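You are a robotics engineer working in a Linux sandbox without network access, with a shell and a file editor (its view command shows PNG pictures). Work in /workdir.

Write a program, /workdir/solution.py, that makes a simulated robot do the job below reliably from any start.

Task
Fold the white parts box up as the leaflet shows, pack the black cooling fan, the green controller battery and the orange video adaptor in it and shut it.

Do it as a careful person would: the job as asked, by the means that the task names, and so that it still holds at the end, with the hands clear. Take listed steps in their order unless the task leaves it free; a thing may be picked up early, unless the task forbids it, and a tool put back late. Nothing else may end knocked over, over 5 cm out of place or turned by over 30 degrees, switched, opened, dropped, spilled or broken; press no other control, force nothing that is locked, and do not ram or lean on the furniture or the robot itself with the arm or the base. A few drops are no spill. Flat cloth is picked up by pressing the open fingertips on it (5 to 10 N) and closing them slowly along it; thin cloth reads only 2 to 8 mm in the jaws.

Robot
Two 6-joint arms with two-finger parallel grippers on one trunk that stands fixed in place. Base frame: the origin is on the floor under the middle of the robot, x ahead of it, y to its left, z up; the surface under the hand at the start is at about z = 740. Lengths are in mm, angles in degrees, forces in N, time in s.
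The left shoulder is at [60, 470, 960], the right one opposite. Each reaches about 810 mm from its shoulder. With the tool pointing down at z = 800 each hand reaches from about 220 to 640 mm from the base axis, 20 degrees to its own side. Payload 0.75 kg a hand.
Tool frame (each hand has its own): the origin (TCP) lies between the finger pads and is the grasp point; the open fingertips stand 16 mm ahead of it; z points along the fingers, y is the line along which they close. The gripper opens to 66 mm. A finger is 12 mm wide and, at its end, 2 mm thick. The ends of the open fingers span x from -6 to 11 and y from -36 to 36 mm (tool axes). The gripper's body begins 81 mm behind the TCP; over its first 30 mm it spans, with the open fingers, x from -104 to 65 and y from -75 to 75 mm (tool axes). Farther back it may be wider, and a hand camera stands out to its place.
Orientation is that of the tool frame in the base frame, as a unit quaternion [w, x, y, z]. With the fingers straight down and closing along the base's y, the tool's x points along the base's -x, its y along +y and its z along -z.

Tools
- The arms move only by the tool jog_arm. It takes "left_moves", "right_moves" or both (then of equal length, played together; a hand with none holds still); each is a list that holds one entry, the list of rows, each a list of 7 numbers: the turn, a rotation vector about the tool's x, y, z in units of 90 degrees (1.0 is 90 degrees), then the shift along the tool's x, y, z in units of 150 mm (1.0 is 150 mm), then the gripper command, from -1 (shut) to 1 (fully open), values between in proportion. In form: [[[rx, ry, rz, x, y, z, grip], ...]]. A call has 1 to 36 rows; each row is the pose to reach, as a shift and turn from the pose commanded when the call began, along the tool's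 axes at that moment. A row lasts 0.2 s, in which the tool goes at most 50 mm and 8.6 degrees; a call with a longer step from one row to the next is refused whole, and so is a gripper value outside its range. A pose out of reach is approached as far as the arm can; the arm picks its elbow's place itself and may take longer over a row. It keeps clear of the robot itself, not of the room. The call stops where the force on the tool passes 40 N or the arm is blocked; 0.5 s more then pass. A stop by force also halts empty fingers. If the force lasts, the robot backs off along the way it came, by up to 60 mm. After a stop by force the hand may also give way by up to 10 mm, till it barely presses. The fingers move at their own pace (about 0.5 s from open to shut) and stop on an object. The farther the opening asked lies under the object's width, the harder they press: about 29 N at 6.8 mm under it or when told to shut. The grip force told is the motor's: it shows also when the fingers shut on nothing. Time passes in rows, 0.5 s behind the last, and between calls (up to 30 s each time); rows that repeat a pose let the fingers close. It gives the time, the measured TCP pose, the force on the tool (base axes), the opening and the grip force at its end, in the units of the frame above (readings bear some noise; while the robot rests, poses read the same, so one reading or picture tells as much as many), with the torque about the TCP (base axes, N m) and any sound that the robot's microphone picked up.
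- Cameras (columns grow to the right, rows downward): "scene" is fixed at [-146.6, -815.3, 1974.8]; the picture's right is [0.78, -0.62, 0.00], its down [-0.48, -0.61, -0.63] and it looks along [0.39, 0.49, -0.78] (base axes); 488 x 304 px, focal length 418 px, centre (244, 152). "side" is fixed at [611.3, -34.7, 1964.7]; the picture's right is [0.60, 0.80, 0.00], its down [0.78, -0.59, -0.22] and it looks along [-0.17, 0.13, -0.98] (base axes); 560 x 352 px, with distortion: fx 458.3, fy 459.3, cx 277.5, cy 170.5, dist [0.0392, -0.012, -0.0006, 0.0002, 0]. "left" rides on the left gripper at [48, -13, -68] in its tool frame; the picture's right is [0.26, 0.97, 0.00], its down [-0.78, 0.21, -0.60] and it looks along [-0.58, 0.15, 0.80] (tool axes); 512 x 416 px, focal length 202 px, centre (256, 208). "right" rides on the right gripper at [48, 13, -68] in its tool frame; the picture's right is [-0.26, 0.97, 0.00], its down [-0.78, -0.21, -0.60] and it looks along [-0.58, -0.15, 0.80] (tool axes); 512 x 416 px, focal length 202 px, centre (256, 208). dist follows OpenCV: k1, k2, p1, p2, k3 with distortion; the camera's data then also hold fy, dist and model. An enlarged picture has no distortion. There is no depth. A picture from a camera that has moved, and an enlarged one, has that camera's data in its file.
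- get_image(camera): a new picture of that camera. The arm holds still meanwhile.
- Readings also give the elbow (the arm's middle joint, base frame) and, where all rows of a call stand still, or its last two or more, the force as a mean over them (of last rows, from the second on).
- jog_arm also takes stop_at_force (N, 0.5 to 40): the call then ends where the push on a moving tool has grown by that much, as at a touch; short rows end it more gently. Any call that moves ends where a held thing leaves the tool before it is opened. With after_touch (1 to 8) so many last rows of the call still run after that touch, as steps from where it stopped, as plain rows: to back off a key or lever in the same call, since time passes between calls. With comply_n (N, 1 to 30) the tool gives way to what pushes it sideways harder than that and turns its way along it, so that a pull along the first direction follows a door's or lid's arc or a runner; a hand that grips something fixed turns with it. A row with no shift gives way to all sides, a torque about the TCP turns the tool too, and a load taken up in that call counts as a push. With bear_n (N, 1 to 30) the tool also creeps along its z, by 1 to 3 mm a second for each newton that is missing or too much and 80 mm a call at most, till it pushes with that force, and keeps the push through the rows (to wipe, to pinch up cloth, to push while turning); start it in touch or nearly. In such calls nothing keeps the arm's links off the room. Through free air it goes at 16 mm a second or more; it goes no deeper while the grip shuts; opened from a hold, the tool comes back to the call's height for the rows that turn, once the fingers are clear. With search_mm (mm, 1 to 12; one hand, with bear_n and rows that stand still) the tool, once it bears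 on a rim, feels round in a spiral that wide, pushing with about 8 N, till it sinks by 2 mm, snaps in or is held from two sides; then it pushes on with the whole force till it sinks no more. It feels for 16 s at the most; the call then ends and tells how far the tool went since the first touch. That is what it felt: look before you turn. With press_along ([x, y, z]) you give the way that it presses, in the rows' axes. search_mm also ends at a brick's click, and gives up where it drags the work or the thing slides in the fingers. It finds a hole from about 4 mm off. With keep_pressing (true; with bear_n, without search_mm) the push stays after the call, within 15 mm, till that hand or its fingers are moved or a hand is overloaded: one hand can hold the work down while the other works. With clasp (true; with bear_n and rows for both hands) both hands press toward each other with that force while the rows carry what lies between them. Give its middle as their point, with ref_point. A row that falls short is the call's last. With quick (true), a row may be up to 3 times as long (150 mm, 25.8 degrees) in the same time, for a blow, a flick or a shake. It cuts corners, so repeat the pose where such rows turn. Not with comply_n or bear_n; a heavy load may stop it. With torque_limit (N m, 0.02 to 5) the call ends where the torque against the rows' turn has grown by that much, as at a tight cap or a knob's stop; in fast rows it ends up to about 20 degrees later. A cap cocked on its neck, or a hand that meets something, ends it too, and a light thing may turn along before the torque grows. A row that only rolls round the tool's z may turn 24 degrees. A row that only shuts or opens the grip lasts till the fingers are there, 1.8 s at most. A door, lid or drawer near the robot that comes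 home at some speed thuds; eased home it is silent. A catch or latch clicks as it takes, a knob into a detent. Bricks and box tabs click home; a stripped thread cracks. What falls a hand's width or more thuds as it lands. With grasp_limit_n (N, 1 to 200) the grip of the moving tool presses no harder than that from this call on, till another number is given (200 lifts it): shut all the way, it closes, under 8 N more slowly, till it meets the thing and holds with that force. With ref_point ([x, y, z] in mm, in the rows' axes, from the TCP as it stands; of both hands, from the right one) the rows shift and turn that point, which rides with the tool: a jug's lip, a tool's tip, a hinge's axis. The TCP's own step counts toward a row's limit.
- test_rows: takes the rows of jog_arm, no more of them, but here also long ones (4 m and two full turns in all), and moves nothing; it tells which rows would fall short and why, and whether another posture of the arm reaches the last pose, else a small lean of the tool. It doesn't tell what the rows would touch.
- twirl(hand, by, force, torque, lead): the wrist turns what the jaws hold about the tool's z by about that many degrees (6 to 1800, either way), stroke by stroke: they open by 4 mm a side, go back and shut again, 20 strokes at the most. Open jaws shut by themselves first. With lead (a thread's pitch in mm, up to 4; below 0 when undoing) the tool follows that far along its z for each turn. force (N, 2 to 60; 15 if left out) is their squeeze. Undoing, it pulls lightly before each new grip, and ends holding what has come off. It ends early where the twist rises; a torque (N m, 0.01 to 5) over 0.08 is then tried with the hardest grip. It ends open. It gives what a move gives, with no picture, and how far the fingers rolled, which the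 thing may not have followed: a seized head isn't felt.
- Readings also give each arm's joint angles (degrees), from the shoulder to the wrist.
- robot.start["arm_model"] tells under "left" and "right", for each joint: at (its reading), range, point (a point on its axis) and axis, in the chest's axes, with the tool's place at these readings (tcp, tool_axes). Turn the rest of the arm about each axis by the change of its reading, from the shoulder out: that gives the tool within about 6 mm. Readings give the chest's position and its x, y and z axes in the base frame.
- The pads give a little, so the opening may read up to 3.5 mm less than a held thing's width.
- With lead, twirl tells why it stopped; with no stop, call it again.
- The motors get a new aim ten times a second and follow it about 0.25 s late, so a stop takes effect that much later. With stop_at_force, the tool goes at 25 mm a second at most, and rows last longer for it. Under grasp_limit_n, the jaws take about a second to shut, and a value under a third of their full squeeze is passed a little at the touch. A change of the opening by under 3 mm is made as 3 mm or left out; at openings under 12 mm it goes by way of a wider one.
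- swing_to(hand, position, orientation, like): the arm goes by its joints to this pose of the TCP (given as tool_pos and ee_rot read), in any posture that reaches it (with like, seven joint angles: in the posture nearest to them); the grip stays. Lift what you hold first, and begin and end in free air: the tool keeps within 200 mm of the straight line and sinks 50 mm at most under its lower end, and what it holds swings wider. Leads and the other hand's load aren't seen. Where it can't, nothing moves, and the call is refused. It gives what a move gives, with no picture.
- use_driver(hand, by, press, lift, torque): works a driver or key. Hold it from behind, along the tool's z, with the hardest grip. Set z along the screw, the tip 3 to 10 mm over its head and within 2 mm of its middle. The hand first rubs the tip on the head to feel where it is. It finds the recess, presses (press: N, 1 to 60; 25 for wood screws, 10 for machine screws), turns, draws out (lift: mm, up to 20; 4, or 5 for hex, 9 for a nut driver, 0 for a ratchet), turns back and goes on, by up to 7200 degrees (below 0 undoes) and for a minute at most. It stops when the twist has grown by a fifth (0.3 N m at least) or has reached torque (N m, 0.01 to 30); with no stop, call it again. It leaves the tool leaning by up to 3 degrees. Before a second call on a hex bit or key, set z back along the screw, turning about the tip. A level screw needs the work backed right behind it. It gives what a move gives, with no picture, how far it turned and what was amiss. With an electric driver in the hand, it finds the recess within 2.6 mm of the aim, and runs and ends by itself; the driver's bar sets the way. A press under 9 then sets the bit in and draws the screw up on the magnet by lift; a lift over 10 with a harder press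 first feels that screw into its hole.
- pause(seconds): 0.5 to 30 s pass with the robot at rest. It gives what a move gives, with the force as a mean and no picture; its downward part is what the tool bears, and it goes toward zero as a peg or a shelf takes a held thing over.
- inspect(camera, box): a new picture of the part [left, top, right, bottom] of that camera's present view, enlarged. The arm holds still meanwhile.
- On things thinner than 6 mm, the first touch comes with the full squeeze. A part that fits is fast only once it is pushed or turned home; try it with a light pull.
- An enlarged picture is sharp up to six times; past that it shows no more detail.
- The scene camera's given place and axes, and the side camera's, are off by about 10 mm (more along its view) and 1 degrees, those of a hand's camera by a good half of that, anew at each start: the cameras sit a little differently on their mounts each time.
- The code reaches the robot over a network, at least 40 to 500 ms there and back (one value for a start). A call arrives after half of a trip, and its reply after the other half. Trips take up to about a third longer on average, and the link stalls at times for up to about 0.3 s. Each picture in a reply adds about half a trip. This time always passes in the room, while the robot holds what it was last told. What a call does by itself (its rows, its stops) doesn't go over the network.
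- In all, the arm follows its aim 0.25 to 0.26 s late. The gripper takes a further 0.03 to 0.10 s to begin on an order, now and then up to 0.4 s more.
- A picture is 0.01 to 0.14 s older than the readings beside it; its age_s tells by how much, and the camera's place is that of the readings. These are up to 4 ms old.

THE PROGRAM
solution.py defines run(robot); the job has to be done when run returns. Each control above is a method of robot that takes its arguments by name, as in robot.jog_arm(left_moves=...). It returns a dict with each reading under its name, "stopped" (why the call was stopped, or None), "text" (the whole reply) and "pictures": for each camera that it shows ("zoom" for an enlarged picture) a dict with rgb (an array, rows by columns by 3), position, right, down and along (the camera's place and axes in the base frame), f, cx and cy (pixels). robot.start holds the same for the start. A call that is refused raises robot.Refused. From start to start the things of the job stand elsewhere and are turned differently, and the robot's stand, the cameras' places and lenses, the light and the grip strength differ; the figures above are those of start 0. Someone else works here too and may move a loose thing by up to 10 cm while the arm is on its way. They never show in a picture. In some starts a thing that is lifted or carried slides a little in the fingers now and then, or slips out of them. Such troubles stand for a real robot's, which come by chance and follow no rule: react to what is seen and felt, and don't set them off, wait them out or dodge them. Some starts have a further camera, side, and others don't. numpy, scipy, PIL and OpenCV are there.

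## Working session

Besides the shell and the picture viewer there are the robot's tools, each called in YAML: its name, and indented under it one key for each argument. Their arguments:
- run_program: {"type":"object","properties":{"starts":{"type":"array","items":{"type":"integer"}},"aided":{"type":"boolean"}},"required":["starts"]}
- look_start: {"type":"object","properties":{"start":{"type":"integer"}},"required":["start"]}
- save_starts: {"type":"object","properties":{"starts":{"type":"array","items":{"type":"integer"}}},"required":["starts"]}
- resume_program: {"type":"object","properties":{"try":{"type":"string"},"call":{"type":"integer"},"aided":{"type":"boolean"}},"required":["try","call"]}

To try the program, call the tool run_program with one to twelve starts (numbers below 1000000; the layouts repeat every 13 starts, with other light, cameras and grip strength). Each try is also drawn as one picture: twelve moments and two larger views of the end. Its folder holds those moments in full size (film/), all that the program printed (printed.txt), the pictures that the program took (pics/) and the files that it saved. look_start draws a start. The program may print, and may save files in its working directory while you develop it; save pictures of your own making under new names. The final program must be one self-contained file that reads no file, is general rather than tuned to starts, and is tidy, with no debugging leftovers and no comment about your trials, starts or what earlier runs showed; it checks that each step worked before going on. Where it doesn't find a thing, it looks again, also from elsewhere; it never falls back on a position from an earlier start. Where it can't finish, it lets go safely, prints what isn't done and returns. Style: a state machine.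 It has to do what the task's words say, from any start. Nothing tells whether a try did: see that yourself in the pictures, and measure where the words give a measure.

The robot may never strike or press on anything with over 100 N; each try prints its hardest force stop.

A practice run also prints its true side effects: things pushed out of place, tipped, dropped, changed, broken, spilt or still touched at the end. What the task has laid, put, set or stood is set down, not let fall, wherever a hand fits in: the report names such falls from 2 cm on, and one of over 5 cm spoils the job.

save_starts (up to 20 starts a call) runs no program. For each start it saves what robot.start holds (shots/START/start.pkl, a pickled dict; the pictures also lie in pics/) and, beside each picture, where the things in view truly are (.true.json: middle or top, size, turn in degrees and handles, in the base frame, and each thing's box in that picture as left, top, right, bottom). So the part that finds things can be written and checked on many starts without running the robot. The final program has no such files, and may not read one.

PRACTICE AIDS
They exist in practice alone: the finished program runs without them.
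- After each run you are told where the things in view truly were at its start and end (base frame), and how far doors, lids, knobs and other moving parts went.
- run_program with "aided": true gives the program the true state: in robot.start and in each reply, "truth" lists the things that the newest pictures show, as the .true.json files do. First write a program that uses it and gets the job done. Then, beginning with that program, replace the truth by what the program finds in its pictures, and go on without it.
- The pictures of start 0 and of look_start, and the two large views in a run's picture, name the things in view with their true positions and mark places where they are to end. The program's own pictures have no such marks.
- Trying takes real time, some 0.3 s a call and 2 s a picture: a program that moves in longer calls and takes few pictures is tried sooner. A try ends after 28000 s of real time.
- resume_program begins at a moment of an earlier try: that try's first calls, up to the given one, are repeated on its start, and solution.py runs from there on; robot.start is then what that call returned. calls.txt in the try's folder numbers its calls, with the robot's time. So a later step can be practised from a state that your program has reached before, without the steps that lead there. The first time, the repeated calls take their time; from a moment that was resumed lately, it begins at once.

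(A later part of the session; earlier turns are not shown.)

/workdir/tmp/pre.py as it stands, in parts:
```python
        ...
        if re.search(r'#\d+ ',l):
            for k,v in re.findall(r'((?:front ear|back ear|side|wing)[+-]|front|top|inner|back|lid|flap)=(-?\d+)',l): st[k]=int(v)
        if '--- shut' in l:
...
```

```bash
cd /workdir; awk '/--- wing\+/ {f=1} f' runs/102_start23/log.txt | grep -v -E "STATE|released|hov" | sed -e 's/  */ /g; s/\[ /[/g; s/front ear/fe/g; s/back ear/be/g; s/, 74[012]\]/]/' | cut -c1-150 | head -60; echo ======; awk '/STATE pack/ {f=1} /--- shut/ {f=0} f' runs/102_start25/log.txt | sed -e 's/  */ /g; s/\[ /[/g; s/front ear/fe/g; s/back ear/be/g; s/, 74[012]\]/]/' | cut -c1-150; cat src/k_pack.py
```

```text
1126s #414 --- wing+ left 1 at 0: [385, 16] -5 
1134s level -1.0 -0.9 gap 0.1
1140s #419 closed: [386, 16] -5 | l e[1.4 -0.8 0. ] F[-3 1 18] w59.8 g8.8
1144s planned [70.1 41.6 50. ] inside 23.6
1144s A inside 18.1 z 3.6 tilt 41.5
1144s #420 cranked: [382, 16] -5 wing+=66 | l e[-2.6 0.6 -2.1] F[7 -1 18] w45.2 g9.2
1151s see #423 n521 0.84 d[-0.7 1.1] -0.3 wing+=34-2 
1156s #425 --- wing+ left 1 at 32: [378, 17] -4 
1160s #427 nudged: [377, 17] -3 | l e[0.9 1.1 -0.4] F[12 -8 -6] w58.0 g0.1
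1160s A inside 26.3 z 5.3 tilt 0.2
1168s planned 105 inside 27.0 w 29.3
1168s #430 folded: [361, 17] -2 wing+=64 | l e[2. 1.9 1.1] F[14 -6 17] w30.4 g7.3
1168s A inside 5.2 z 3.2 tilt 24.2
1181s see #434 n477 0.84 d[-2.5 0.5] -0.7 wing+=34-1 
1190s #436 --- wing+ left 1 at 33: [356, 17] -1 
1194s #438 nudged: [355, 17] -1 inner=98 | l e[1.5 0.9 -0.8] F[7 -6 -6] w57.8 g0.1
1194s A inside 27.9 z 4.9 tilt 0.3
1202s planned 105 inside 27.0 w 29.3
1202s #441 folded: [340, 15] 1 wing+=63 | l e[2.1 2.3 0.9] F[12 -5 19] w29.7 g5.1
1202s A inside 3.7 z 3.1 tilt 24.0
1212s see #445 n539 0.90 d[-0.6 1.2] -0.1 wing+=34-1 
1216s #447 --- wing+ left 1 at 33: [333, 16] 1 
1221s #449 nudged: [333, 16] 2 | l e[1. 1.4 -0.3] F[10 -6 -6] w57.8 g0.2
1221s A inside 26.6 z 5.5 tilt -0.0
1229s planned 105 inside 27.0 w 29.3
1229s #452 folded: [317, 14] 4 wing+=64 | l e[2.1 2.7 0.9] F[12 -4 18] w29.9 g6.9
1229s A inside 1.3 z 3.0 tilt 24.1
1240s see #456 n362 0.86 d[-1.6 1.7] -0.1 wing+=34-1 
1246s #458 --- wing+ left 1 at 33: [313, 15] 4 
1251s #460 nudged: [312, 15] 5 | l e[0.4 1.1 0. ] F[10 -7 -5] w58.0 g0.4
1251s A inside 26.7 z 5.9 tilt -0.1
1259s planned 105 inside 27.0 w 29.3
1259s #463 folded: [296, 12] 7 wing+=63 | l e[1.4 2.3 0.7] F[10 -2 18] w29.3 g4.4
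1259s A inside 1.6 z 3.1 tilt 24.1
1268s see #467 n375 0.88 d[-0.7 1.3] 0.0 wing+=34+1 
1268s #467 --- slide left pinch [87.4 35. 25.9] to [345. 30. 0.]: [291, 12] 7 
1302s see #475 n443 0.87 d[-1.1 1.3] -0.7 side+=89-1 
1309s #477 --- wing+ left 1 at 34: [343, 30] 1 
1314s #479 nudged: [342, 30] 1 | l e[0.1 0.4 -0.4] F[10 -6 -6] w57.1 g0.3
1314s A inside 26.6 z 5.4 tilt -0.1
1322s planned 105 inside 27.0 w 29.3
1322s #482 folded: [326, 29] 3 wing+=64 | l e[0.9 2.1 1. ] F[13 -4 16] w29.9 g7.1
1322s A inside 2.8 z 3.2 tilt 24.1
1330s see #486 n352 0.87 d[-0.5 0.7] -0.2 wing+=34+1 
1335s #488 --- wing+ left 1 at 35: [320, 30] 3 
1339s #490 nudged: [319, 29] 4 | l e[-0. 1. 0.] F[8 -6 -5] w56.5 g0.1
1339s A inside 25.5 z 5.9 tilt -0.2
1347s planned 105 inside 27.0 w 29.3
1347s #493 folded: [302, 27] 6 wing+=62 | l e[1.1 1.9 0.9] F[12 -4 17] w29.2 g4.1
1347s A inside 0.1 z 3.1 tilt 24.0
1355s see #497 n333 0.87 d[-0.5 1.2] -0.4 wing+=34-0 
1355s #497 --- slide left pinch [86.7 35. 25.9] to [360. 45. 0.]: [296, 28] 6 
1380s see #504 n503 0.92 d[0.3 1.4] -0.4 side+=89-1 
1387s #506 --- wing+ left 1 at 34: [354, 44] 1 
1391s #508 nudged: [353, 43] 2 | l e[-0. 0.3 0.2] F[8 -4 -6] w56.3 g0.1
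1391s A inside 24.3 z 6.0 tilt 0.1
1399s planned 105 inside 27.0 w 29.3
1399s #511 folded: [337, 41] 4 wing+=62 | l e[1.3 2.2 0.7] F[12 -4 18] w29.2 g4.4
1399s A inside 0.1 z 3.0 tilt 24.0
1409s see #515 n439 0.84 d[-0.4 1.1] -0.4 wing+=34-0 
======
1696s STATE pack #600 cpu 181
1696s #600 --- slide left pinch [-87.2 35. 25.9] to [345. 30. 355.]: [372, 21] -28 back=38
1703s see #602 hov n272 0.69 d[0.5 -0.7] -0.1 
1717s see #607 n490 0.82 d[0.8 -0.5] 0.6 side-=89+0 
1717s MISHAP the box cannot be brought to where it can be worked on
1717s STATE pack #607 cpu 187
1723s see #609 n578 0.84 d[1.7 0.7] 0.4 
1723s #609 --- slide left pinch [-87.3 35. 25.9] to [345. 15. 350.]: [343, 26] -6 
1730s see #611 hov n288 0.73 d[1.7 -0.4] 0.5 
1742s see #616 n488 0.82 d[1. -0.4] 0.4 side-=89+0 
1754s items #620 battery 1/0
1754s #620 --- carry battery right lean 10 skew 0 lift 58 to [323.1 52. ]: [343, 13] -10 
1759s #622 taken: [343, 13] -10 | r e[-2.8 -4. -3.9] F[1 1 -8] w33.3 g17.0
1762s #623 carried: [343, 13] -10 back=36 | r e[-2.8 -0.3 -1.1] F[-7 -13 0] w33.3 g17.0
1764s #624 down: [343, 13] -10 | r e[-2.4 -0. 0. ] F[-3 -6 7] w33.3 g16.8
1767s items #626 battery 1/1
1767s STATE pack #626 cpu 192
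1773s items #628 adaptor 5/0
1773s #628 --- carry adaptor right lean 10 skew 0 lift 58 to [383.2 41.8]: [343, 13] -10 
1779s #630 taken: [343, 13] -10 | r e[-0.8 -3.1 -0.5] F[3 2 -8] w31.1 g17.1
1782s #631 carried: [343, 13] -10 | r e[-4.1 0.9 -0.3] F[-9 -13 2] w31.1 g17.1
1784s #632 down: [343, 13] -10 | r e[-2.1 0.6 0.9] F[-2 -2 7] w31.1 g17.1
1788s items #634 adaptor 5/0 fan 4/0
1788s STATE pack #634 cpu 193
1793s items #636 fan 1/1
1793s #636 --- carry fan right lean 0 skew 0 lift 58 to [334.9 -9.9]: [343, 13] -10 
1798s #638 taken: [343, 13] -10 | r e[-2.4 -4.5 -2.5] F[1 0 -6] w49.2 g17.7
1801s #639 carried: [343, 13] -10 | r e[-2.2 0.8 -0.9] F[-6 -12 1] w49.2 g17.6
1803s #640 down: [343, 13] -10 | r e[-2.9 -0.3 -1.2] F[0 0 4] w49.2 g17.6
1807s items #642 battery 1/0 adaptor 6/1
1809s items #644 adaptor 6/1
1813s items #646 battery 1/-0 adaptor 6/-2
1816s items #648 adaptor 6/-1
1819s items #650 battery 1/1 adaptor 5/-1
1822s items #652
1824s items #654
1827s items #656
1831s items #658 battery 0/-0 adaptor 5/-2
1834s items #660
1840s items #662
1843s items #664 battery 1/0 adaptor 5/-0
1845s items #666 battery 2/1 adaptor 5/0
1849s items #668
1851s items #670
1860s items #673 battery 3/4 adaptor 3/-2 fan 6/2
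1860s STATE pack #673 cpu 195
1860s STATE shut #673 cpu 195
1860s #673 --- slide left pinch [-86.9 35. 25.9] to [360. 15. 365.]: [343, 13] -10 
1865s see #675 hov n280 0.73 d[1.6 -1.5] 0.0 
1881s see #680 n609 0.89 d[1.4 -0.3] 0.5 side-=89-0 


# ---------------------------------------------------------------- moving the things

# A hold on a thing: the arm, the yaw that the hand takes it to have, how far the hand leans back along that yaw, and
# which way round the hand is.
Grip = collections.namedtuple('Grip', 'arm yaw lean hand')
MOST_LEAN = 20      # with more, the hand in the box would touch the front wall


def holding(middle, grip):
    """The pose of a hand that holds a thing across its width."""
    along = rot(Z, grip.yaw) @ X
    axes = frame(along * sin(grip.lean) - Z * cos(grip.lean), np.cross(Z, along) * grip.hand)
    return middle + Z * (3 + 4 * sin(grip.lean)) + along * (4 - 10 * (grip.lean > 30)) * sin(grip.lean), axes


def obstacles(rig, item):
    """The other things, and what stands up of the box, as spheres."""
    box = rig.box.spheres()
    return np.vstack([box[box[:, 2] > TABLE + 8]] + [other.spheres() for other in rig.items.values() if other.name != item.name])


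def gripping(rig, item, middle, grip, opening):
    """The posture in which the hand holds the thing there, if it has room to come and go; else None."""
    arm, (tip, axes) = grip.arm, holding(middle, grip)
    if np.linalg.norm(tip - 216 * axes[:, 2] - arm.true.points[1]) > FULL_STRETCH:
        return None
    postures, things = [arm.posture(tip + Z * lift, axes) for lift in (0, 35, 75)], obstacles(rig, item)
    for q in postures:
        if q is None or arm.true.margin(q) < 4 or q[4] < 12:
            return None
        if gap(arm.spheres(q, opening)[:-16], things) < -2 or rig.room_gap(arm, *arm.true.pose(q)) < 6:
            return None
    return postures[0]


def grips(rig, item, arms, skews=(0,)):
    """The holds that can be had on the thing where it lies, with their postures, the plainest first."""
    for skew, lean, arm, turn, hand in itertools.product(skews, range(0, 41, 10), arms, range(0, 360, item.symmetry), (1, -1)):
        grip = Grip(arm, item.yaw + turn + skew, lean, hand)
        q = gripping(rig, item, item.middle, grip, OPEN if skew else item.width + 18)
        if q is not None:
            yield grip, q


def approach(rig, name, choose):
    """Brings a hand over the thing and looks at it from there, till it lies where the hand expects it.
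    choose: gives the grip for the thing, and where to take it; or None."""
    for _ in range(5):
        item = rig.items[name]
        choice = choose(item)
        if choice is None:
            return None
        arm, (tip, axes) = choice[0].arm, holding(item.middle, choice[0])
        rig.park(rig.other(arm))
        rig.open(arm)
        rig.reach(arm, tip + Z * 75, axes)
        if name not in note_items(rig, rig.view(arm)):
            find_thing(rig, name)
            rig.park(rig.other(arm))
            rig.reach(arm, tip + Z * 75, axes)
        now = rig.items[name]
        turned = wrap(now.yaw - item.yaw, item.symmetry)
        if np.linalg.norm(now.middle - item.middle) < 8 and abs(turned) < 8:
            return choice[0]._replace(yaw=choice[0].yaw + turned), *choice[1:]
    raise Failed(f'the {name} does not stay where it is')


def carrying_height(rig, item, arm, poses):
    """The least height at which the hand takes the thing from one pose to the other, clear of all else."""
    things = obstacles(rig, item)
    for lift in (26, 58, 110, 180):
        start, end = (arm.posture(tip + Z * lift, axes) for tip, axes in poses)
        if start is not None and end is not None:
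            load = np.c_[(item.spheres()[:, :3] - poses[0][0]) @ poses[0][1] + TIP, item.spheres()[:, 3]]
            for q in np.linspace(start, end, 25):
                p, R = arm.true.pose(q)
                carried = np.c_[p + load[:, :3] @ R.T, load[:, 3]]
                if gap(carried, things) < 1 or carried[:, 2].min() < TABLE + 25 or rig.clearance(arm, q, things, item.width) < 0:
                    break
            else:
                return lift
    raise Unreachable(f'there is no clear way for the {item.name}')


def carry(rig, name, grip, middle, yaw):
    """Takes the thing up, and sets it down there with the hand at that yaw."""
    item, arm = rig.items[name], grip.arm
    (tip, axes), (goal, goal_axes) = poses = holding(item.middle, grip), holding(middle, grip._replace(yaw=yaw))
    lift, skew = carrying_height(rig, item, arm, poses), abs(wrap(grip.yaw - item.yaw, item.symmetry))
    opening = OPEN if skew > 5 else item.width + 18
    rig.log(f'--- carry {name} {arm.name} lean {grip.lean} skew {skew:.0f} lift {lift} to {middle[:2]}')
    rig.play(Path(arm).to(tip + Z * 30, axes, grip=opening).to(tip, speed=50).wait(0.2))
    rig.play(Path(arm).to(grip=0).wait(0.6).by(Z * 12, speed=50), grasp_limit_n=20)
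    rig.log('taken', arm)
    held = -6 < arm.opening - item.width < 3 + skew / 2
    if held:
        rig.play(Path(arm).to(tip + Z * lift).swing(arm.posture(goal + Z * lift, goal_axes)))
        rig.log('carried', arm)
        if arm.opening > item.width - 10:
            rig.play(Path(arm).to(goal + Z * 6, speed=70).to(goal - Z, speed=25).wait(0.2))
            rig.log('down', arm)
            rig.items[name] = Item(name, *middle[:2], yaw + item.yaw - grip.yaw, middle[2] - TABLE)
    else:
        rig.go(arm, tip, speed=50)
    path = Path(arm).to(grip=max(arm.opening, item.width) + 10).wait(0.6)
    rig.play(path.by(Z * np.clip(TABLE + 80 - arm.goal()[2], 0, 80), speed=90).to(grip=OPEN).wait(0.4), grasp_limit_n=200)
    if name not in note_items(rig, rig.view(arm)):
        find_thing(rig, name)


def free_spots(rig, item, arm):
    """Spots on the table, clear of the box and of all that shows there, the best for laying a thing aside first."""
    wanted = vec(330, -250 if arm is rig.right else -110, TABLE)
    spots = np.array([wanted + (x, y, 0) for x in range(-45, 151, 15) for y in range(-75, 166, 15)])
    disc = np.array([(x, y, 0) for x in range(-42, 43, 3) for y in range(-42, 43, 3) if np.hypot(x, y) < 43])
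    postures = viewpoints(rig, arm, wanted + (40, 30, 0), 280, 380, 20)
    postures.sort(key=lambda q: apart(q, arm.q) / 1000 - np.mean(arm.foreseen(q).sample(arm.open_view.usable, arm.foreseen(q).project(spots), 0)))
    for view in visit(rig, arm, postures, 1):
        busy = np.float32((np.linalg.norm(view.slope, axis=2) > 0.5) | (view.usable == 0))
        costs = 4000 * (1 - view.sample(1 - busy, view.project(spots[:, None] + disc), 0).mean(1))
        costs += np.linalg.norm(spots - wanted, axis=1) + 3 * np.maximum(spots[:, 1] - wanted[1] - 35, 0)
        others = [other.middle for other in rig.items.values() if other.name != item.name]
        return [spot for spot in spots[np.argsort(costs)] if all(np.linalg.norm(spot - other) > 88 for other in others)
                and distance_to(Item(item.name, *spot[:2], 0), footprint(rig.box), rig.box.place) > 55]
    return []


def clear_away(rig, name):
    """Lays a thing aside, where the right hand reaches it well and it is not in the box's way."""
    spots = {}

    def choose(item):
        for skews, arm in itertools.product(((0, 15, -15), (28, -28, 40, -40)), (rig.right, rig.left)):
            for grip, q in itertools.islice(grips(rig, item, [arm], skews), 4):
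                if arm not in spots:
                    rig.park(rig.other(arm))
                    spots[arm] = free_spots(rig, item, arm)
                turns = wrap(90 - item.yaw, item.symmetry), 0, 30, -30, 60, -60, 90, -90
                for spot, turn in itertools.product(spots[arm][:120], turns):
                    there = gripping(rig, item, spot, grip._replace(yaw=grip.yaw + turn), item.width + 10)
                    if there is not None and np.abs(there - q).max() < 130:
                        return grip, spot, grip.yaw + turn
        return None

    choice = approach(rig, name, choose)
    if choice is None:
        raise Failed(f'no hand can lay the {name} aside')
    carry(rig, name, *choice)


def pack_job(rig):
    """The right hand sets each thing into its place."""
    def way(slot, grip):
        tip, axes = holding(vec(*slot, CARD), grip)
        return Way(rig.right, None, [(tip + Z * lift, axes) for lift in (0, 75)], -Y)

    return [[way(slot, Grip(rig.right, 90, lean, hand)) for lean in range(0, MOST_LEAN + 1, 10) for hand in (1, -1)]
            for *_, slot in THINGS.values()]


def in_its_place(item, box):
    return np.linalg.norm(box.local(item.middle)[:2] - item.slot) < 12 and abs(wrap(item.yaw - box.yaw - 90, item.symmetry)) < 20


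def pack(rig, name):
    """Sets a thing into its place in the box, or lays it where it can be taken for that."""
    def choose(item):
        middle, yaw, choices = rig.box.at(*item.slot, CARD), rig.box.yaw + 90, []
        for grip, q in grips(rig, item, [rig.right]):
            there = gripping(rig, item, middle, grip._replace(yaw=yaw), item.width + 10)
            if there is not None and grip.lean <= MOST_LEAN:
                choices.append((grip.lean + np.abs(there - q).max() / 10, grip))
        return (min(choices, key=lambda choice: choice[0])[1], middle, yaw) if choices else None

    choice = approach(rig, name, choose)
    if choice is None:
        clear_away(rig, name)
    else:
        carry(rig, name, *choice)
```

```bash
cd /workdir; cat src/d_arm.py; cat src/f_stage.py
```

```text
# ---------------------------------------------------------------- the arms

TIP = vec(2, 0, 16)                                 # between the fingertips, in the tool's axes
OPEN = 66.0
STIFFNESS = vec(65, 265, 255, 85, 150, 30)          # of each joint, N m per radian
SAG = vec(0, 0.137, 0.11, 0.6, 0.3, 0)              # degrees per N m of the arm's weight
FRICTION = vec(0.09, 0.29, 0.24, 0.18, 0.22, 0.2)   # degrees, without load
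MOST_FELT = 30.0                                    # force and friction together stay well under the robot's stop
STAND_FRONT, STAND_TOP, BASE_RADIUS = 187.0, 840.0, 120.0
TABLE_END = 475.0
GUARD = np.array([(0, 0, -19, 35), (0, 32, -73, 32), (0, -32, -73, 32), (-75, 0, -113, 29)])    # kept off the robot


def hand_spheres(side, opening):
    """The hand as spheres (x, y, z, radius) in the tool's axes: the fingers first."""
    spheres = [(x, k * (opening / 2 + y), z, r) for k in (-1, 1)
               for x, y, z, r in ((2, 1, 12, 4), (2, 4, 2, 6), (1, 8, -12, 9), (0, 14, -30, 13), (-3, 21, -55, 19))]
    spheres += [(x, y, -103, 22) for x in (-12, 8) for y in (-55, -28, 0, 28, 55)]
    spheres += [(-50, 0, -120, 20), (-80, 0, -108, 28), (53, -13 * side, -75, 16), (35, -8 * side, -98, 10),
                (0, 0, -140, 30), (0, 0, -175, 30)]
    return np.array(spheres, float)


def gap(a, b):
    return (np.linalg.norm(a[:, None, :3] - b[:, :3], axis=2) - a[:, None, 3] - b[:, 3]).min()


class Arm:
    """One arm: what it reads, where it truly is, and what it has been told."""

    def __init__(self, name, start):
        self.name, self.side = name, 1 if name == 'left' else -1
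        self.chain = self.true = Chain(start['arm_model'][name], np.array(start['chest position']))
        self.read(start)
        view = View(start['pictures'][name])
        self.mount = (view.place - self.reading[0]) @ self.reading[1], self.reading[1].T @ view.axes
        self.sightings, self.error, self.open_view = [], np.zeros(18), view
        self.grip, self.heading, self.command = float(np.clip(self.opening, 0, OPEN)), np.zeros(6), self.reading
        self.stay()

    def read(self, reply):
        self.reading = np.array(reply[self.name + '_tool_pos']), from_quat(reply[self.name + '_ee_rot'])
        self.q = self.chain.solve(*self.reading, np.array(reply[self.name + '_joint angles'])[Chain.JOINTS])[0]
        self.force = np.array(reply[self.name + '_force'])
        self.opening, self.squeeze = reply[self.name + '_opening'], reply[self.name + '_grasp_force']

    def stay(self):
        """Takes the measured pose as the commanded one."""
        self.goal_q, self.push, self.trim = self.q.copy(), np.zeros(3), np.zeros(6)

    def at(self, point=TIP):
        p, R = self.true.pose(self.q)
        return p + R @ point

    @property
    def axes(self):
        return self.true.pose(self.q)[1]

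    def goal(self, point=TIP):
        p, R = self.true.pose(self.goal_q)
        return p + R @ point

    @property
    def goal_axes(self):
        return self.true.pose(self.goal_q)[1]

    def camera(self, q, chain=None):
        p, R = (chain or self.true).pose(q)
        return p + R @ self.mount[0], R @ self.mount[1]

    def foreseen(self, q):
        """A view from that posture, which tells where things would show and what the open fingers would hide."""
        view = copy.copy(self.open_view)
        view.place, view.axes = self.camera(q)
        return view

    def spheres(self, q, opening=OPEN):
        p, R, joints, _ = self.true.links(q)
        hand = hand_spheres(self.side, opening)
        links = [(*(joints[a] + (joints[b] - joints[a]) * t), r)
                 for a, b, r in ((1, 2, 38), (2, 4, 33)) for t in np.linspace(0.2, 1, 8)]
        return np.vstack([np.c_[hand[:, :3] @ R.T + p, hand[:, 3]], links])

    def posture(self, tip, R):
        """The joint angles that reach this pose with room to spare, or None."""
        q = self.true.estimate(tip - R @ TIP, R)
        if self.true.margin(q) > 0:
            q, miss = self.true.solve(tip - R @ TIP, R, q)
            if miss < 0.1 and self.true.margin(q) > 1.5 and q[4] > 5:
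                return q
        return None

    def give(self, q):
        """By how many degrees each joint gives for a newton at the fingertips, along each axis of the room."""
        p, R, joints, axes = self.true.links(q)
        return np.degrees(np.cross(axes, p + R @ TIP - joints) / 1000 / STIFFNESS[:, None])

    def sag(self, q):
        """By how many degrees each joint gives under the arm's weight."""
        p, R, joints, axes = self.true.links(q)
        masses = ((0.69, joints[2], 2), (0.58, joints[4], 4), (0.8, p - 110 * R[:, 2], 6))
        return SAG * 9.81e-3 * sum(mass * np.cross(axes, point - joints)[:, 2] * (np.arange(6) < count)
                                   for mass, point, count in masses)

    def aim(self, q, push):
        """The joint command that brings the soft arm to q and makes it push with that force."""
        self.heading = np.clip(self.heading + (q - self.goal_q) / 0.08, -1, 1)
        self.goal_q, self.push = q, push
        axes, give = self.true.links(q)[3], self.give(q)
        sag, bend = self.sag(q), give @ push
        rub = (FRICTION + np.abs(0.5 * sag + 0.2 * bend)) * self.heading
        if np.any(push):
            wrench = np.c_[give, np.degrees(axes / STIFFNESS[:, None]) * 0.1]
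            felt = push + np.linalg.solve(wrench.T @ wrench + 1e-5 * np.eye(6), wrench.T @ rub)[:3]
            along = felt @ unit(push)
            rub -= give @ unit(push) * max(0, along - np.sqrt(max(MOST_FELT ** 2 - felt @ felt + along ** 2, 200)))
        return q + sag + bend + rub + self.trim


class Path:
    """Rows of a fifth of a second for one arm, from its present goal on."""

    def __init__(self, arm):
        self.arm, self.rows = arm, []
        self.q, self.grip, self.push = arm.goal_q, arm.grip, arm.push

    def to(self, place=None, axes=None, grip=None, push=None, point=TIP, speed=120, turn=30, rows=1):
        """Takes that point of the tool straight to the place, while the tool turns to the axes."""
        p, R = self.arm.true.pose(self.q)
        start, first_grip, first_push = p + R @ point, self.grip, self.push
        shift = np.zeros(3) if place is None else place - start
        spin = np.zeros(3) if axes is None else rotvec(R.T @ axes)
        self.grip = first_grip if grip is None else float(np.clip(grip, 0, OPEN))
        self.push = first_push if push is None else np.asarray(push, float)
        count = max(rows, int(np.ceil(max(np.linalg.norm(shift) / speed, np.linalg.norm(spin) / turn,
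                                          np.linalg.norm(self.push - first_push) / 40) * 5 - 1e-3)))
        for share in np.arange(1, count + 1) / count:
            now = R @ from_rotvec(spin * share)
            self.q, miss = self.arm.true.solve(start + shift * share - now @ point, now, self.q)
            if miss > 1 or self.arm.true.margin(self.q) < 0.5:
                raise Unreachable(f'the {self.arm.name} arm cannot reach {np.round(start + shift * share)}')
            self.rows.append((self.q, first_grip + (self.grip - first_grip) * share,
                              first_push + (self.push - first_push) * share))
        return self

    def swing(self, goal):
        """Goes to these joint angles, all joints together."""
        shares = np.linspace(0, 1, 41)
        poses = [self.arm.true.pose(self.q + (goal - self.q) * share) for share in shares]
        steps = [max(np.linalg.norm(p1 - p0) / 40, np.linalg.norm(rotvec(R0.T @ R1)) / 7.8, np.abs(goal - self.q).max() / 560)
                 for (p0, R0), (p1, R1) in zip(poses, poses[1:])]
        lengths = np.r_[0, np.cumsum(steps)]
        for share in np.interp(np.linspace(0, lengths[-1], int(lengths[-1]) + 2)[1:], lengths, shares):
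            self.rows.append((self.q + (goal - self.q) * share, self.grip, self.push))
        self.q = self.rows[-1][0]
        return self

    def by(self, shift, **options):
        p, R = self.arm.true.pose(self.q)
        return self.to(p + R @ TIP + shift, **options)

    def wait(self, seconds):
        return self.to(rows=int(round(seconds * 5)))


class Rig:
    """Both arms and the cameras."""

    def __init__(self, robot):
        self.robot, self.random = robot, np.random.default_rng(0)
        self.box, self.doubts, self.items, self.clicks = Box(440, 120, 0), {}, {}, 0
        self.caution = 0.0          # more room to plan for, once the robot has found a pose out of reach
        self.far_limit = 620.0      # what stands at the back of the table begins beyond this
        self.left, self.right = self.arms = Arm('left', robot.start), Arm('right', robot.start)
        for arm in self.arms:
            self.restate(arm)

    def other(self, arm):
        return self.right if arm is self.left else self.left

    def call(self, tool, **arguments):
        try:
            reply = getattr(self.robot, tool)(**arguments)
        except self.robot.Refused as refusal:
            raise Failed(f'{tool} was refused: {refusal}')
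        self.clicks += sum(heard.count('click') for heard in re.findall('heard:(.*)', reply['text']))
        if 'left_tool_pos' in reply:
            for arm in self.arms:
                arm.read(reply)
        return reply

    def play(self, path, **options):
        """Plays the path. What shifts between the jaws as the card folds is no reason to stop."""
        arm, waiting = path.arm, list(path.rows)
        if not np.any(arm.push) and np.linalg.norm(arm.at() - arm.goal()) > 15:
            self.note('RESTATED', arm.at() - arm.goal())
            self.restate(arm)
        while waiting:
            (p0, R0), rows = arm.command, []
            for q, arm.grip, push in waiting[:36]:
                p, R = arm.chain.pose(arm.aim(q, push))
                spin = rotvec(arm.command[1].T @ R)
                R = arm.command[1] @ from_rotvec(spin * min(1, 8.5 / (np.linalg.norm(spin) + 1e-9)))
                p = arm.command[0] + (p - arm.command[0]) * min(1, 49 / (np.linalg.norm(p - arm.command[0]) + 1e-9))
                arm.command = p, R
                rows.append([*(rotvec(R0.T @ R) / 90).tolist(), *((p - p0) @ R0 / 150).tolist(), arm.grip / 33 - 1])
            reply = self.call('jog_arm', **{arm.name + '_moves': [rows]}, **options)
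            shifted = re.search(r'in row (\d+).*held thing left', reply['stopped'] or '')
            short = max(map(float, re.findall(r'short by ([\d.]+) mm', reply['text'])), default=0)
            if reply['stopped']:
                self.restate(self.other(arm))
                self.go(self.other(arm))
            if reply['stopped'] or 'out of reach' in reply['text']:
                self.restate(arm)
            if reply['stopped'] and not shifted:
                arm.stay()
                raise Stopped(reply['stopped'])
            if short > 8:
                arm.stay()
                self.caution = min(self.caution + 5, 15)
                raise Failed('a pose was out of reach')
            waiting = waiting[max(1, int(shifted[1]) - 1) if shifted else 36:]

    def restate(self, arm):
        """Makes the commanded pose known again: the rows of a move count from it, and no reading tells it."""
        arm.command = arm.chain.pose(arm.q + arm.sag(arm.q))
        self.call('swing_to', hand=arm.name, position=arm.command[0].tolist(), orientation=to_quat(arm.command[1]),
                  like=np.insert(arm.q, 2, 0).tolist())

    def go(self, arm, place=None, axes=None, **options):
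        self.play(Path(arm).to(place, axes, **options))

    def insist(self, arm, tolerance=1.2, most=12.0):
        """Commands the soft arm beyond its goal, by no more than so many millimetres, till it truly stands there."""
        for _ in range(4):
            if np.linalg.norm(arm.at() - arm.goal()) < tolerance:
                return True
            arm.trim = arm.trim + 0.7 * (arm.goal_q - arm.q)
            p, R = arm.true.pose(arm.goal_q + arm.trim)
            arm.trim *= min(1, most / np.linalg.norm(p + R @ TIP - arm.goal()))
            self.go(arm, rows=2)
        return np.linalg.norm(arm.at() - arm.goal()) < 2 * tolerance

    def pause(self, seconds):
        self.call('pause', seconds=seconds)

    def picture(self, camera):
        return self.call('get_image', camera=camera)['pictures'][camera]

    def view(self, arm):
        picture = self.picture(arm.name)
        return View(picture, *arm.camera(arm.q))

    def room_gap(self, arm, p, R):
        """How far the hand, in each of these poses, keeps from the stand, the arm's own base and the leaflet."""
        spheres, shoulder = np.r_[GUARD, hand_spheres(arm.side, 40)[10:]], arm.true.points[1]
        x, y, z = np.moveaxis(p[..., None, :] + spheres[:, :3] @ np.swapaxes(R, -1, -2), -1, 0)
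        robot = np.minimum(np.hypot(np.maximum(x - STAND_FRONT, 0), np.maximum(z - STAND_TOP, 0)),
                           np.hypot(x - shoulder[0], y - shoulder[1]) - BASE_RADIUS) - spheres[:, 3]
        leaflet = self.far_limit + 0.35 * (z - TABLE) - x - spheres[:, 3]
        return np.minimum(robot.min(-1) - 6, leaflet[..., len(GUARD):].min(-1))

    def clearance(self, arm, q, things, opening=None):
        """How far the arm keeps from the room, the things on the table and the other arm."""
        spheres, other = arm.spheres(q, opening or arm.grip), self.other(arm)
        hand = spheres[:-16]
        return min((hand[:, 2] - hand[:, 3]).min() - TABLE - 18, self.room_gap(arm, *arm.true.pose(q)),
                   gap(spheres, other.spheres(other.goal_q, other.grip)) - 15, gap(hand, things))

    def travel(self, arm, q):
        """Goes through free air to these joint angles, by way of higher poses where the direct way is not clear."""
        things = self.box.spheres()
        need = min(15, self.clearance(arm, arm.goal_q, things) - 2, self.clearance(arm, q, things) - 2)

        def raised(start, lift):
            p, R = arm.true.pose(start)
            toward = unit((arm.true.points[1] - p) * (1, 1, 0)) if p[0] > 400 else np.zeros(3)
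            return arm.true.solve(p + lift * (Z + toward / 3), R, start)[0]

        for up, down in ((0, 0), (70, 0), (0, 70), (70, 70), (150, 70), (70, 150), (150, 150), (230, 230)):
            route = [arm.goal_q] + [raised(arm.goal_q, up)] * bool(up) + [raised(q, down)] * bool(down) + [q]
            if all(arm.true.margin(b) > 1 and self.clearance(arm, a + (b - a) * share, things) >= need
                   for a, b in zip(route, route[1:]) for share in np.linspace(0, 1, 2 + int(np.abs(b - a).max() / 5))):
                path, arm.trim = Path(arm), np.zeros(6)
                for stop in route[1:]:
                    path.swing(stop)
                return self.play(path)
        raise Unreachable(f'the {arm.name} arm has no clear way')

    def reach(self, arm, tip, axes):
        q = arm.posture(tip, axes)
        if q is None:
            raise Unreachable(f'the {arm.name} arm cannot reach {np.round(tip)}')
        self.travel(arm, q)

    def park(self, arm):
        spot = vec(320, 520 * arm.side, TABLE + 270)
        if np.linalg.norm(arm.goal() - spot) > 15:
            self.reach(arm, spot, frame(-Z, Y))

    def open(self, arm):
        if arm.grip < OPEN:
            self.play(Path(arm).to(grip=OPEN).wait(0.4), grasp_limit_n=200)


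# ---------------------------------------------------------------- bringing the box within reach

STRETCH = 555.0     # with its wrist farther out than this, an arm is too straight to work well
FULL_STRETCH = 572.0
CELL = vec(15, 15, 5)
LATTICE = np.stack(np.meshgrid(np.arange(240, 616, 15.0), np.arange(-105, 466, 15.0), np.arange(0, 360, 5.0),
                               indexing='ij'), -1)

# One way to do a part of a job: the arm, how it goes about it, and its poses in the box's axes. Where both arms work,
# side is the way, in those axes, that has to point to this arm's side. A job lists the ways for each of its parts.
Way = collections.namedtuple('Way', 'arm how poses side stretch', defaults=[None, STRETCH])


def in_box_axes(steps):
    return [(tip - Z * TABLE, axes) for tip, axes, *_ in steps]


def feasible(rig, way, places):
    """For each place (x, y, yaw) of the box: whether the arm can go through the poses."""
    arm, turns = way.arm, Rotation.from_euler('z', places[:, 2:], degrees=True).as_matrix()
    middles, live, last = np.c_[places[:, :2], np.full(len(places), TABLE)], np.arange(len(places)), None
    if way.side is not None:
        live = live[(turns @ way.side)[:, 1] * arm.side > 0.7]
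    for tip, axes in way.poses:
        if not len(live):
            break
        tips, R = middles[live] + turns[live] @ tip, turns[live] @ axes
        tools = tips - R @ TIP
        q = arm.true.estimate(tools, R, way.stretch - rig.caution / 3)
        good = (arm.true.margin(q) > 5) & (q[:, 4] > 14) & (np.abs(q[:, 5]) < 162)
        good &= ((tips[:, 1] < TABLE_END - 30) | (tip[2] > 15)) & (tips[:, 0] < rig.far_limit + 5)
        good &= rig.room_gap(arm, tools, R) > 6 + rig.caution
        if last is not None:
            good &= np.abs(q - last).max(1) < 100
        live, last = live[good], q[good]
    return np.isin(np.arange(len(places)), live)


def suits(rig, job, among):
    """Those of these places on the lattice at which the job can be done."""
    for part in job:
        done = np.zeros_like(among)
        for way in part:
            left = among & ~done
            if left.any():
                done[left] = feasible(rig, way, LATTICE[left])
        among = done
    return among


def footprint(box, job=()):
    """The outline, in its own axes, of the box and of the room that the fingers need for the job."""
    tips = [tip[:2] + 36 * rot(Z, angle)[:2, 0] for part in job for tip, _ in part[0].poses if tip[2] < 40
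            for angle in range(0, 360, 90)]
    return cv2.convexHull(np.float32([*box.placed(0, 0, 0).spheres()[:, :2], *tips]))[:, 0]


def distance_to(item, outline, places):
    """For each place of the box: how far the thing's middle lies outside that outline."""
    (x, y), yaw = np.moveaxis(item.middle[:2] - places[..., :2], -1, 0), places[..., 2]
    normals, extents = convex(outline)
    return (np.stack([x * cos(yaw) + y * sin(yaw), y * cos(yaw) - x * sin(yaw)], -1) @ normals.T - extents).max(-1)


def on_free_table(rig):
    """The places on the lattice at which the box lies clear of the stand and of what stands round the work place."""
    def extent(places):
        (u, v), yaw = footprint(rig.box).T, places[..., 2:]
        x, y = places[..., :1] + u * cos(yaw) - v * sin(yaw), places[..., 1:2] + u * sin(yaw) + v * cos(yaw)
        return np.stack([-x.min(-1), x.max(-1), -y.min(-1), places[..., 1]], -1)

    limits = np.maximum((-STAND_FRONT - 10, max(rig.far_limit - 5, 650), 190, TABLE_END - 80), extent(rig.box.place) + 2)
    return (extent(LATTICE) <= limits).all(-1)


def cell(places):
    index = np.round((places - LATTICE[0, 0, 0]) / CELL).astype(int)
    index[..., 2] %= LATTICE.shape[2]
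    return tuple(np.moveaxis(np.clip(index, 0, np.array(LATTICE.shape[:3]) - 1), -1, 0))


def shrunk(mask, axes=(0, 1, 2)):
    return np.all([np.roll(mask, step, axis) for axis in axes for step in (-1, 1)], 0) & mask


def spread_costs(costs, moves):
    """For each place on the lattice: the least sum of the way to another place and the cost there.
    moves: for each step (axis, sign) on the lattice, the places from which it can be taken."""
    before = None
    while not np.array_equal(costs, before):
        before = costs
        for (axis, sign), able in moves.items():
            costs = np.where(able, np.minimum(costs, np.roll(costs, -sign, axis) + (15, 15, 10)[axis]), costs)
    return costs


def clear_of_box(box, arm, tip, axes):
    """Whether the gripper's body keeps clear of the box."""
    body = hand_spheres(arm.side, 40)[10:]
    return gap(np.c_[tip + (body[:, :3] - TIP) @ axes.T, body[:, 3]], box.spheres()) > 0


def holds(rig):
    """The ways to slide the box: pinching a wall that stands (how is None), or else pushing at an edge (how is the
    way of the push)."""
    box, found = rig.box.placed(0, 0, 0), []
    frames = box.frames()
    for (name, u), v, hand in itertools.product((('side+', 111), ('side-', -111)), (0, -35, 35), (1, -1)):
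        if 45 < box.angle[name] < 115:
            found.append((None, frames[name][0] @ (u, v, CARD / 2) + frames[name][1], frame(-Z, X * hand)))
    edges = (('side+', (131, 44), X), ('side-', (-131, 44), -X), ('flap', (0, 301), Y), ('inner', (0, -171), -Y))
    for (name, point, out), lean, hand in itertools.product(edges * (not found), (0, -20, 20, -40, 40), (1, -1)):
        rim = frames[name][0] @ (*point, CARD) + frames[name][1] - Z * TABLE
        tip = rim * (1, 1, 0) + out * (5 + rim[2] * np.tan(np.radians(max(lean + 15, 0)))) + Z * 5 * sin(abs(lean))
        found.append((-out, tip + Z * TABLE, frame(out * sin(lean) - Z * cos(lean), np.cross(Z, out) * hand)))
    return [Way(arm, how, in_box_axes([(tip, axes), (tip + Z * 50, axes)]), None, STRETCH if how is None else FULL_STRETCH - 6)
            for how, tip, axes in found for arm in rig.arms if clear_of_box(box, arm, tip, axes)]


def skim(rig, arm, end):
    """Feels for the table, and takes the fingertips to that place just over it, so that they do not drag."""
    rig.go(arm, push=-7 * Z, rows=2)
    start = arm.goal() + Z * np.clip((arm.at() - arm.goal())[2] + 1.2, -2, 5)
    rig.go(arm, start, push=np.zeros(3), rows=2)
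    for place in np.linspace(start, vec(*end[:2], start[2]), 2 + int(np.linalg.norm(end - start) / 12))[1:]:
        arm.trim = arm.trim + 0.6 * (arm.goal_q - arm.q)
        rig.go(arm, place, speed=35)
    rig.insist(arm, 3, 25)


def slide_box(rig, hold, place):
    arm, (tip, axes), start, end = hold.arm, hold.poses[0], rig.box, rig.box.placed(*place)
    rig.park(rig.other(arm))
    if hold.how is None:
        hover(rig, arm, start.at(*tip) + Z * 50, start.axes @ axes)
        rig.play(Path(arm).to(grip=38).to(rig.box.at(*tip), speed=80).to(grip=0, rows=2).wait(0.4).by(Z * 2), grasp_limit_n=200)
        path = Path(arm).to(end.at(*tip) + Z * 2, end.axes @ axes, speed=70, turn=15).wait(0.2)
        path.to(end.at(*tip), grip=30, rows=3).wait(0.4)
        rig.doubts = {name: (end.angle[name] - 4, 92) for name in ('side+', 'side-') if tip[0] * PANELS[name][1][0] > 0}
    else:
        behind = start.at(*tip - 10 * hold.how)
        hover(rig, arm, behind + Z * 50, start.axes @ axes)
        rig.play(Path(arm).to(grip=54).to(behind + Z * 5, speed=80).to(behind, speed=25))
        skim(rig, arm, end.at(*tip + 3 * hold.how))
        path = Path(arm).by(end.axes @ hold.how * -8, rows=2)
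    for item in rig.items.values():
        if item.inside(start):
            item.middle, item.yaw = end.at(*start.local(item.middle)), item.yaw + end.yaw - start.yaw
    rig.box = end
    rig.play(path.by(Z * 50))
    survey(rig, arm)


def best_slide(rig, grasps, costs):
    """The straight slide that lowers the cost most, as the hold and the box's new place; or None.
    grasps: each hold with the places on the lattice at which it works."""
    here, slides = rig.box.place, []
    better = costs < costs[cell(here)]
    for hold, works in grasps:
        moves, left = LATTICE[better & works] - here, costs[better & works]
        moves[:, 2] = wrap(moves[:, 2])
        good = np.ones(len(moves), bool)
        if hold.how is not None:
            way = rig.box.axes @ hold.how
            straight = way * np.maximum(moves @ way, 0)[:, None]
            good, moves = (np.abs(moves - straight) <= (9, 9, 2.5)).all(1), straight
        for share in np.linspace(0.05, 1, 20):
            good &= works[cell(here + moves * share)] | (np.abs(moves * share) < CELL).all(1)
        score = left[good] + 0.5 * np.abs(moves[good] * (1, 1, 2)).sum(1)
        slides += [(score[i], hold, moves[good][i]) for i in np.argsort(score)[:5]]
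    for _, hold, move in sorted(slides, key=lambda slide: slide[0]):
        if feasible(rig, hold, here + move * np.linspace(0, 1, 13)[:, None]).all():
            return hold, here + move
    return None


def plan_slide(rig, job, later):
    """What to do next to get the box to where the job can be done with room to spare, and the later ones too if
    that may be: the things to clear away first, and the slide (None if nothing is better than staying)."""
    here, free = rig.box.place, on_free_table(rig)
    near = np.all(np.abs(wrap(LATTICE - here, vec(1e4, 1e4, 360))) <= CELL * (1, 1, 0.5), -1)
    fits = still = suits(rig, job, free)
    roomy = shrunk(fits, (0, 1))
    goals = np.where(fits, 1000 - 450 * roomy - 200 * shrunk(roomy, (0, 1)) - 250 * shrunk(fits) - 100 * shrunk(shrunk(fits)), np.inf)
    for other in later:
        still = suits(rig, other, still)
        goals += 120 * ~still + 120 * ~shrunk(still)
    grasps = [(hold, suits(rig, [[hold]], free | near)) for hold in holds(rig)]
    moves = {(axis, sign): np.any([works for hold, works in grasps if hold.how is None or sign * (rig.box.axes @ hold.how)[axis] > 0.7]
                                  + [np.zeros_like(free)], 0) for axis in range(3) for sign in (-1, 1)}
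    loose, sliding, working = loose_items(rig), footprint(rig.box), footprint(rig.box, job)
    passing = {item: near | (distance_to(item, sliding, LATTICE) > min(50, distance_to(item, sliding, here))) for item in loose}
    staying = {item: distance_to(item, working, LATTICE) > 42 for item in loose}
    best = np.inf, None, None, None
    for count in range(len(loose) + 1):
        for cleared in itertools.combinations(loose, count):
            if goals.min() + 450 * count < best[0]:
                through, at = (np.all([free | near] + [masks[item] for item in loose if item not in cleared], 0)
                               for masks in (passing, staying))
                costs = spread_costs(np.where(at, goals, np.inf), {step: able & through for step, able in moves.items()})
                best = min(best, (costs[cell(here)] + 450 * count, cleared, costs, through), key=lambda plan: plan[0])
    _, cleared, costs, through = best
    if costs is None:
        raise Failed('there is no place for the box where it can be worked on')
    return cleared, best_slide(rig, [(hold, works & through) for hold, works in grasps
                                     if feasible(rig, hold, here[None])[0]], costs)


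def loose_items(rig):
    return [item for item in rig.items.values() if not item.inside(rig.box)]


def ways_here(rig, job, slack=0.0):
    """The ways to do the job's parts, if the box lies right for it even when it shifts by that much; else None."""
    places = rig.box.place + slack * np.array([(0, 0, 0), (1, 0, 0.15), (-1, 0, -0.15), (0, 1, -0.15), (0, -1, 0.15)])
    ways = [next((way for way in part if feasible(rig, way, places).all()), None) for part in job]
    room = all(distance_to(item, footprint(rig.box, job), places).min() > 30 for item in loose_items(rig))
    return ways if room and all(ways) else None


def stage(rig, job, later=()):
    """Slides the box, if need be, to where the job can be done. Gives the way to do each of its parts."""
    for attempt in range(12):
        ways = ways_here(rig, job, 9) or (attempt == 0 and ways_here(rig, job, 3))
        if ways:
            return ways
        cleared, slide = plan_slide(rig, job, later)
        if not (cleared or slide or ways_here(rig, job)):
            cleared = [item for item in loose_items(rig) if distance_to(item, footprint(rig.box), rig.box.place) < 55]
        if cleared:
            clear_away(rig, min(cleared, key=lambda item: item.middle[1]).name)
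        elif slide:
            slide_box(rig, *slide)
        else:
            break
    ways = ways_here(rig, job, 3) or ways_here(rig, job)
    if not ways:
        raise Failed('the box cannot be brought to where it can be worked on')
    return ways


def hover(rig, arm, tip, axes):
    """Takes the hand to that pose over its work, and checks from there where the box lies."""
    rig.reach(arm, tip, axes)
    before = rig.box
    fit = fit_box(rig.view(arm), before, {}, 0, 0)
    if fit.count > 50 and fit.share > 0.66:
        rig.box = before.placed(*fit.box.place)
    else:
        survey(rig, arm)
        if np.abs(rig.box.place - before.place).max() > 6:
            raise Failed('the box has been moved')
        rig.reach(arm, tip, axes)
```

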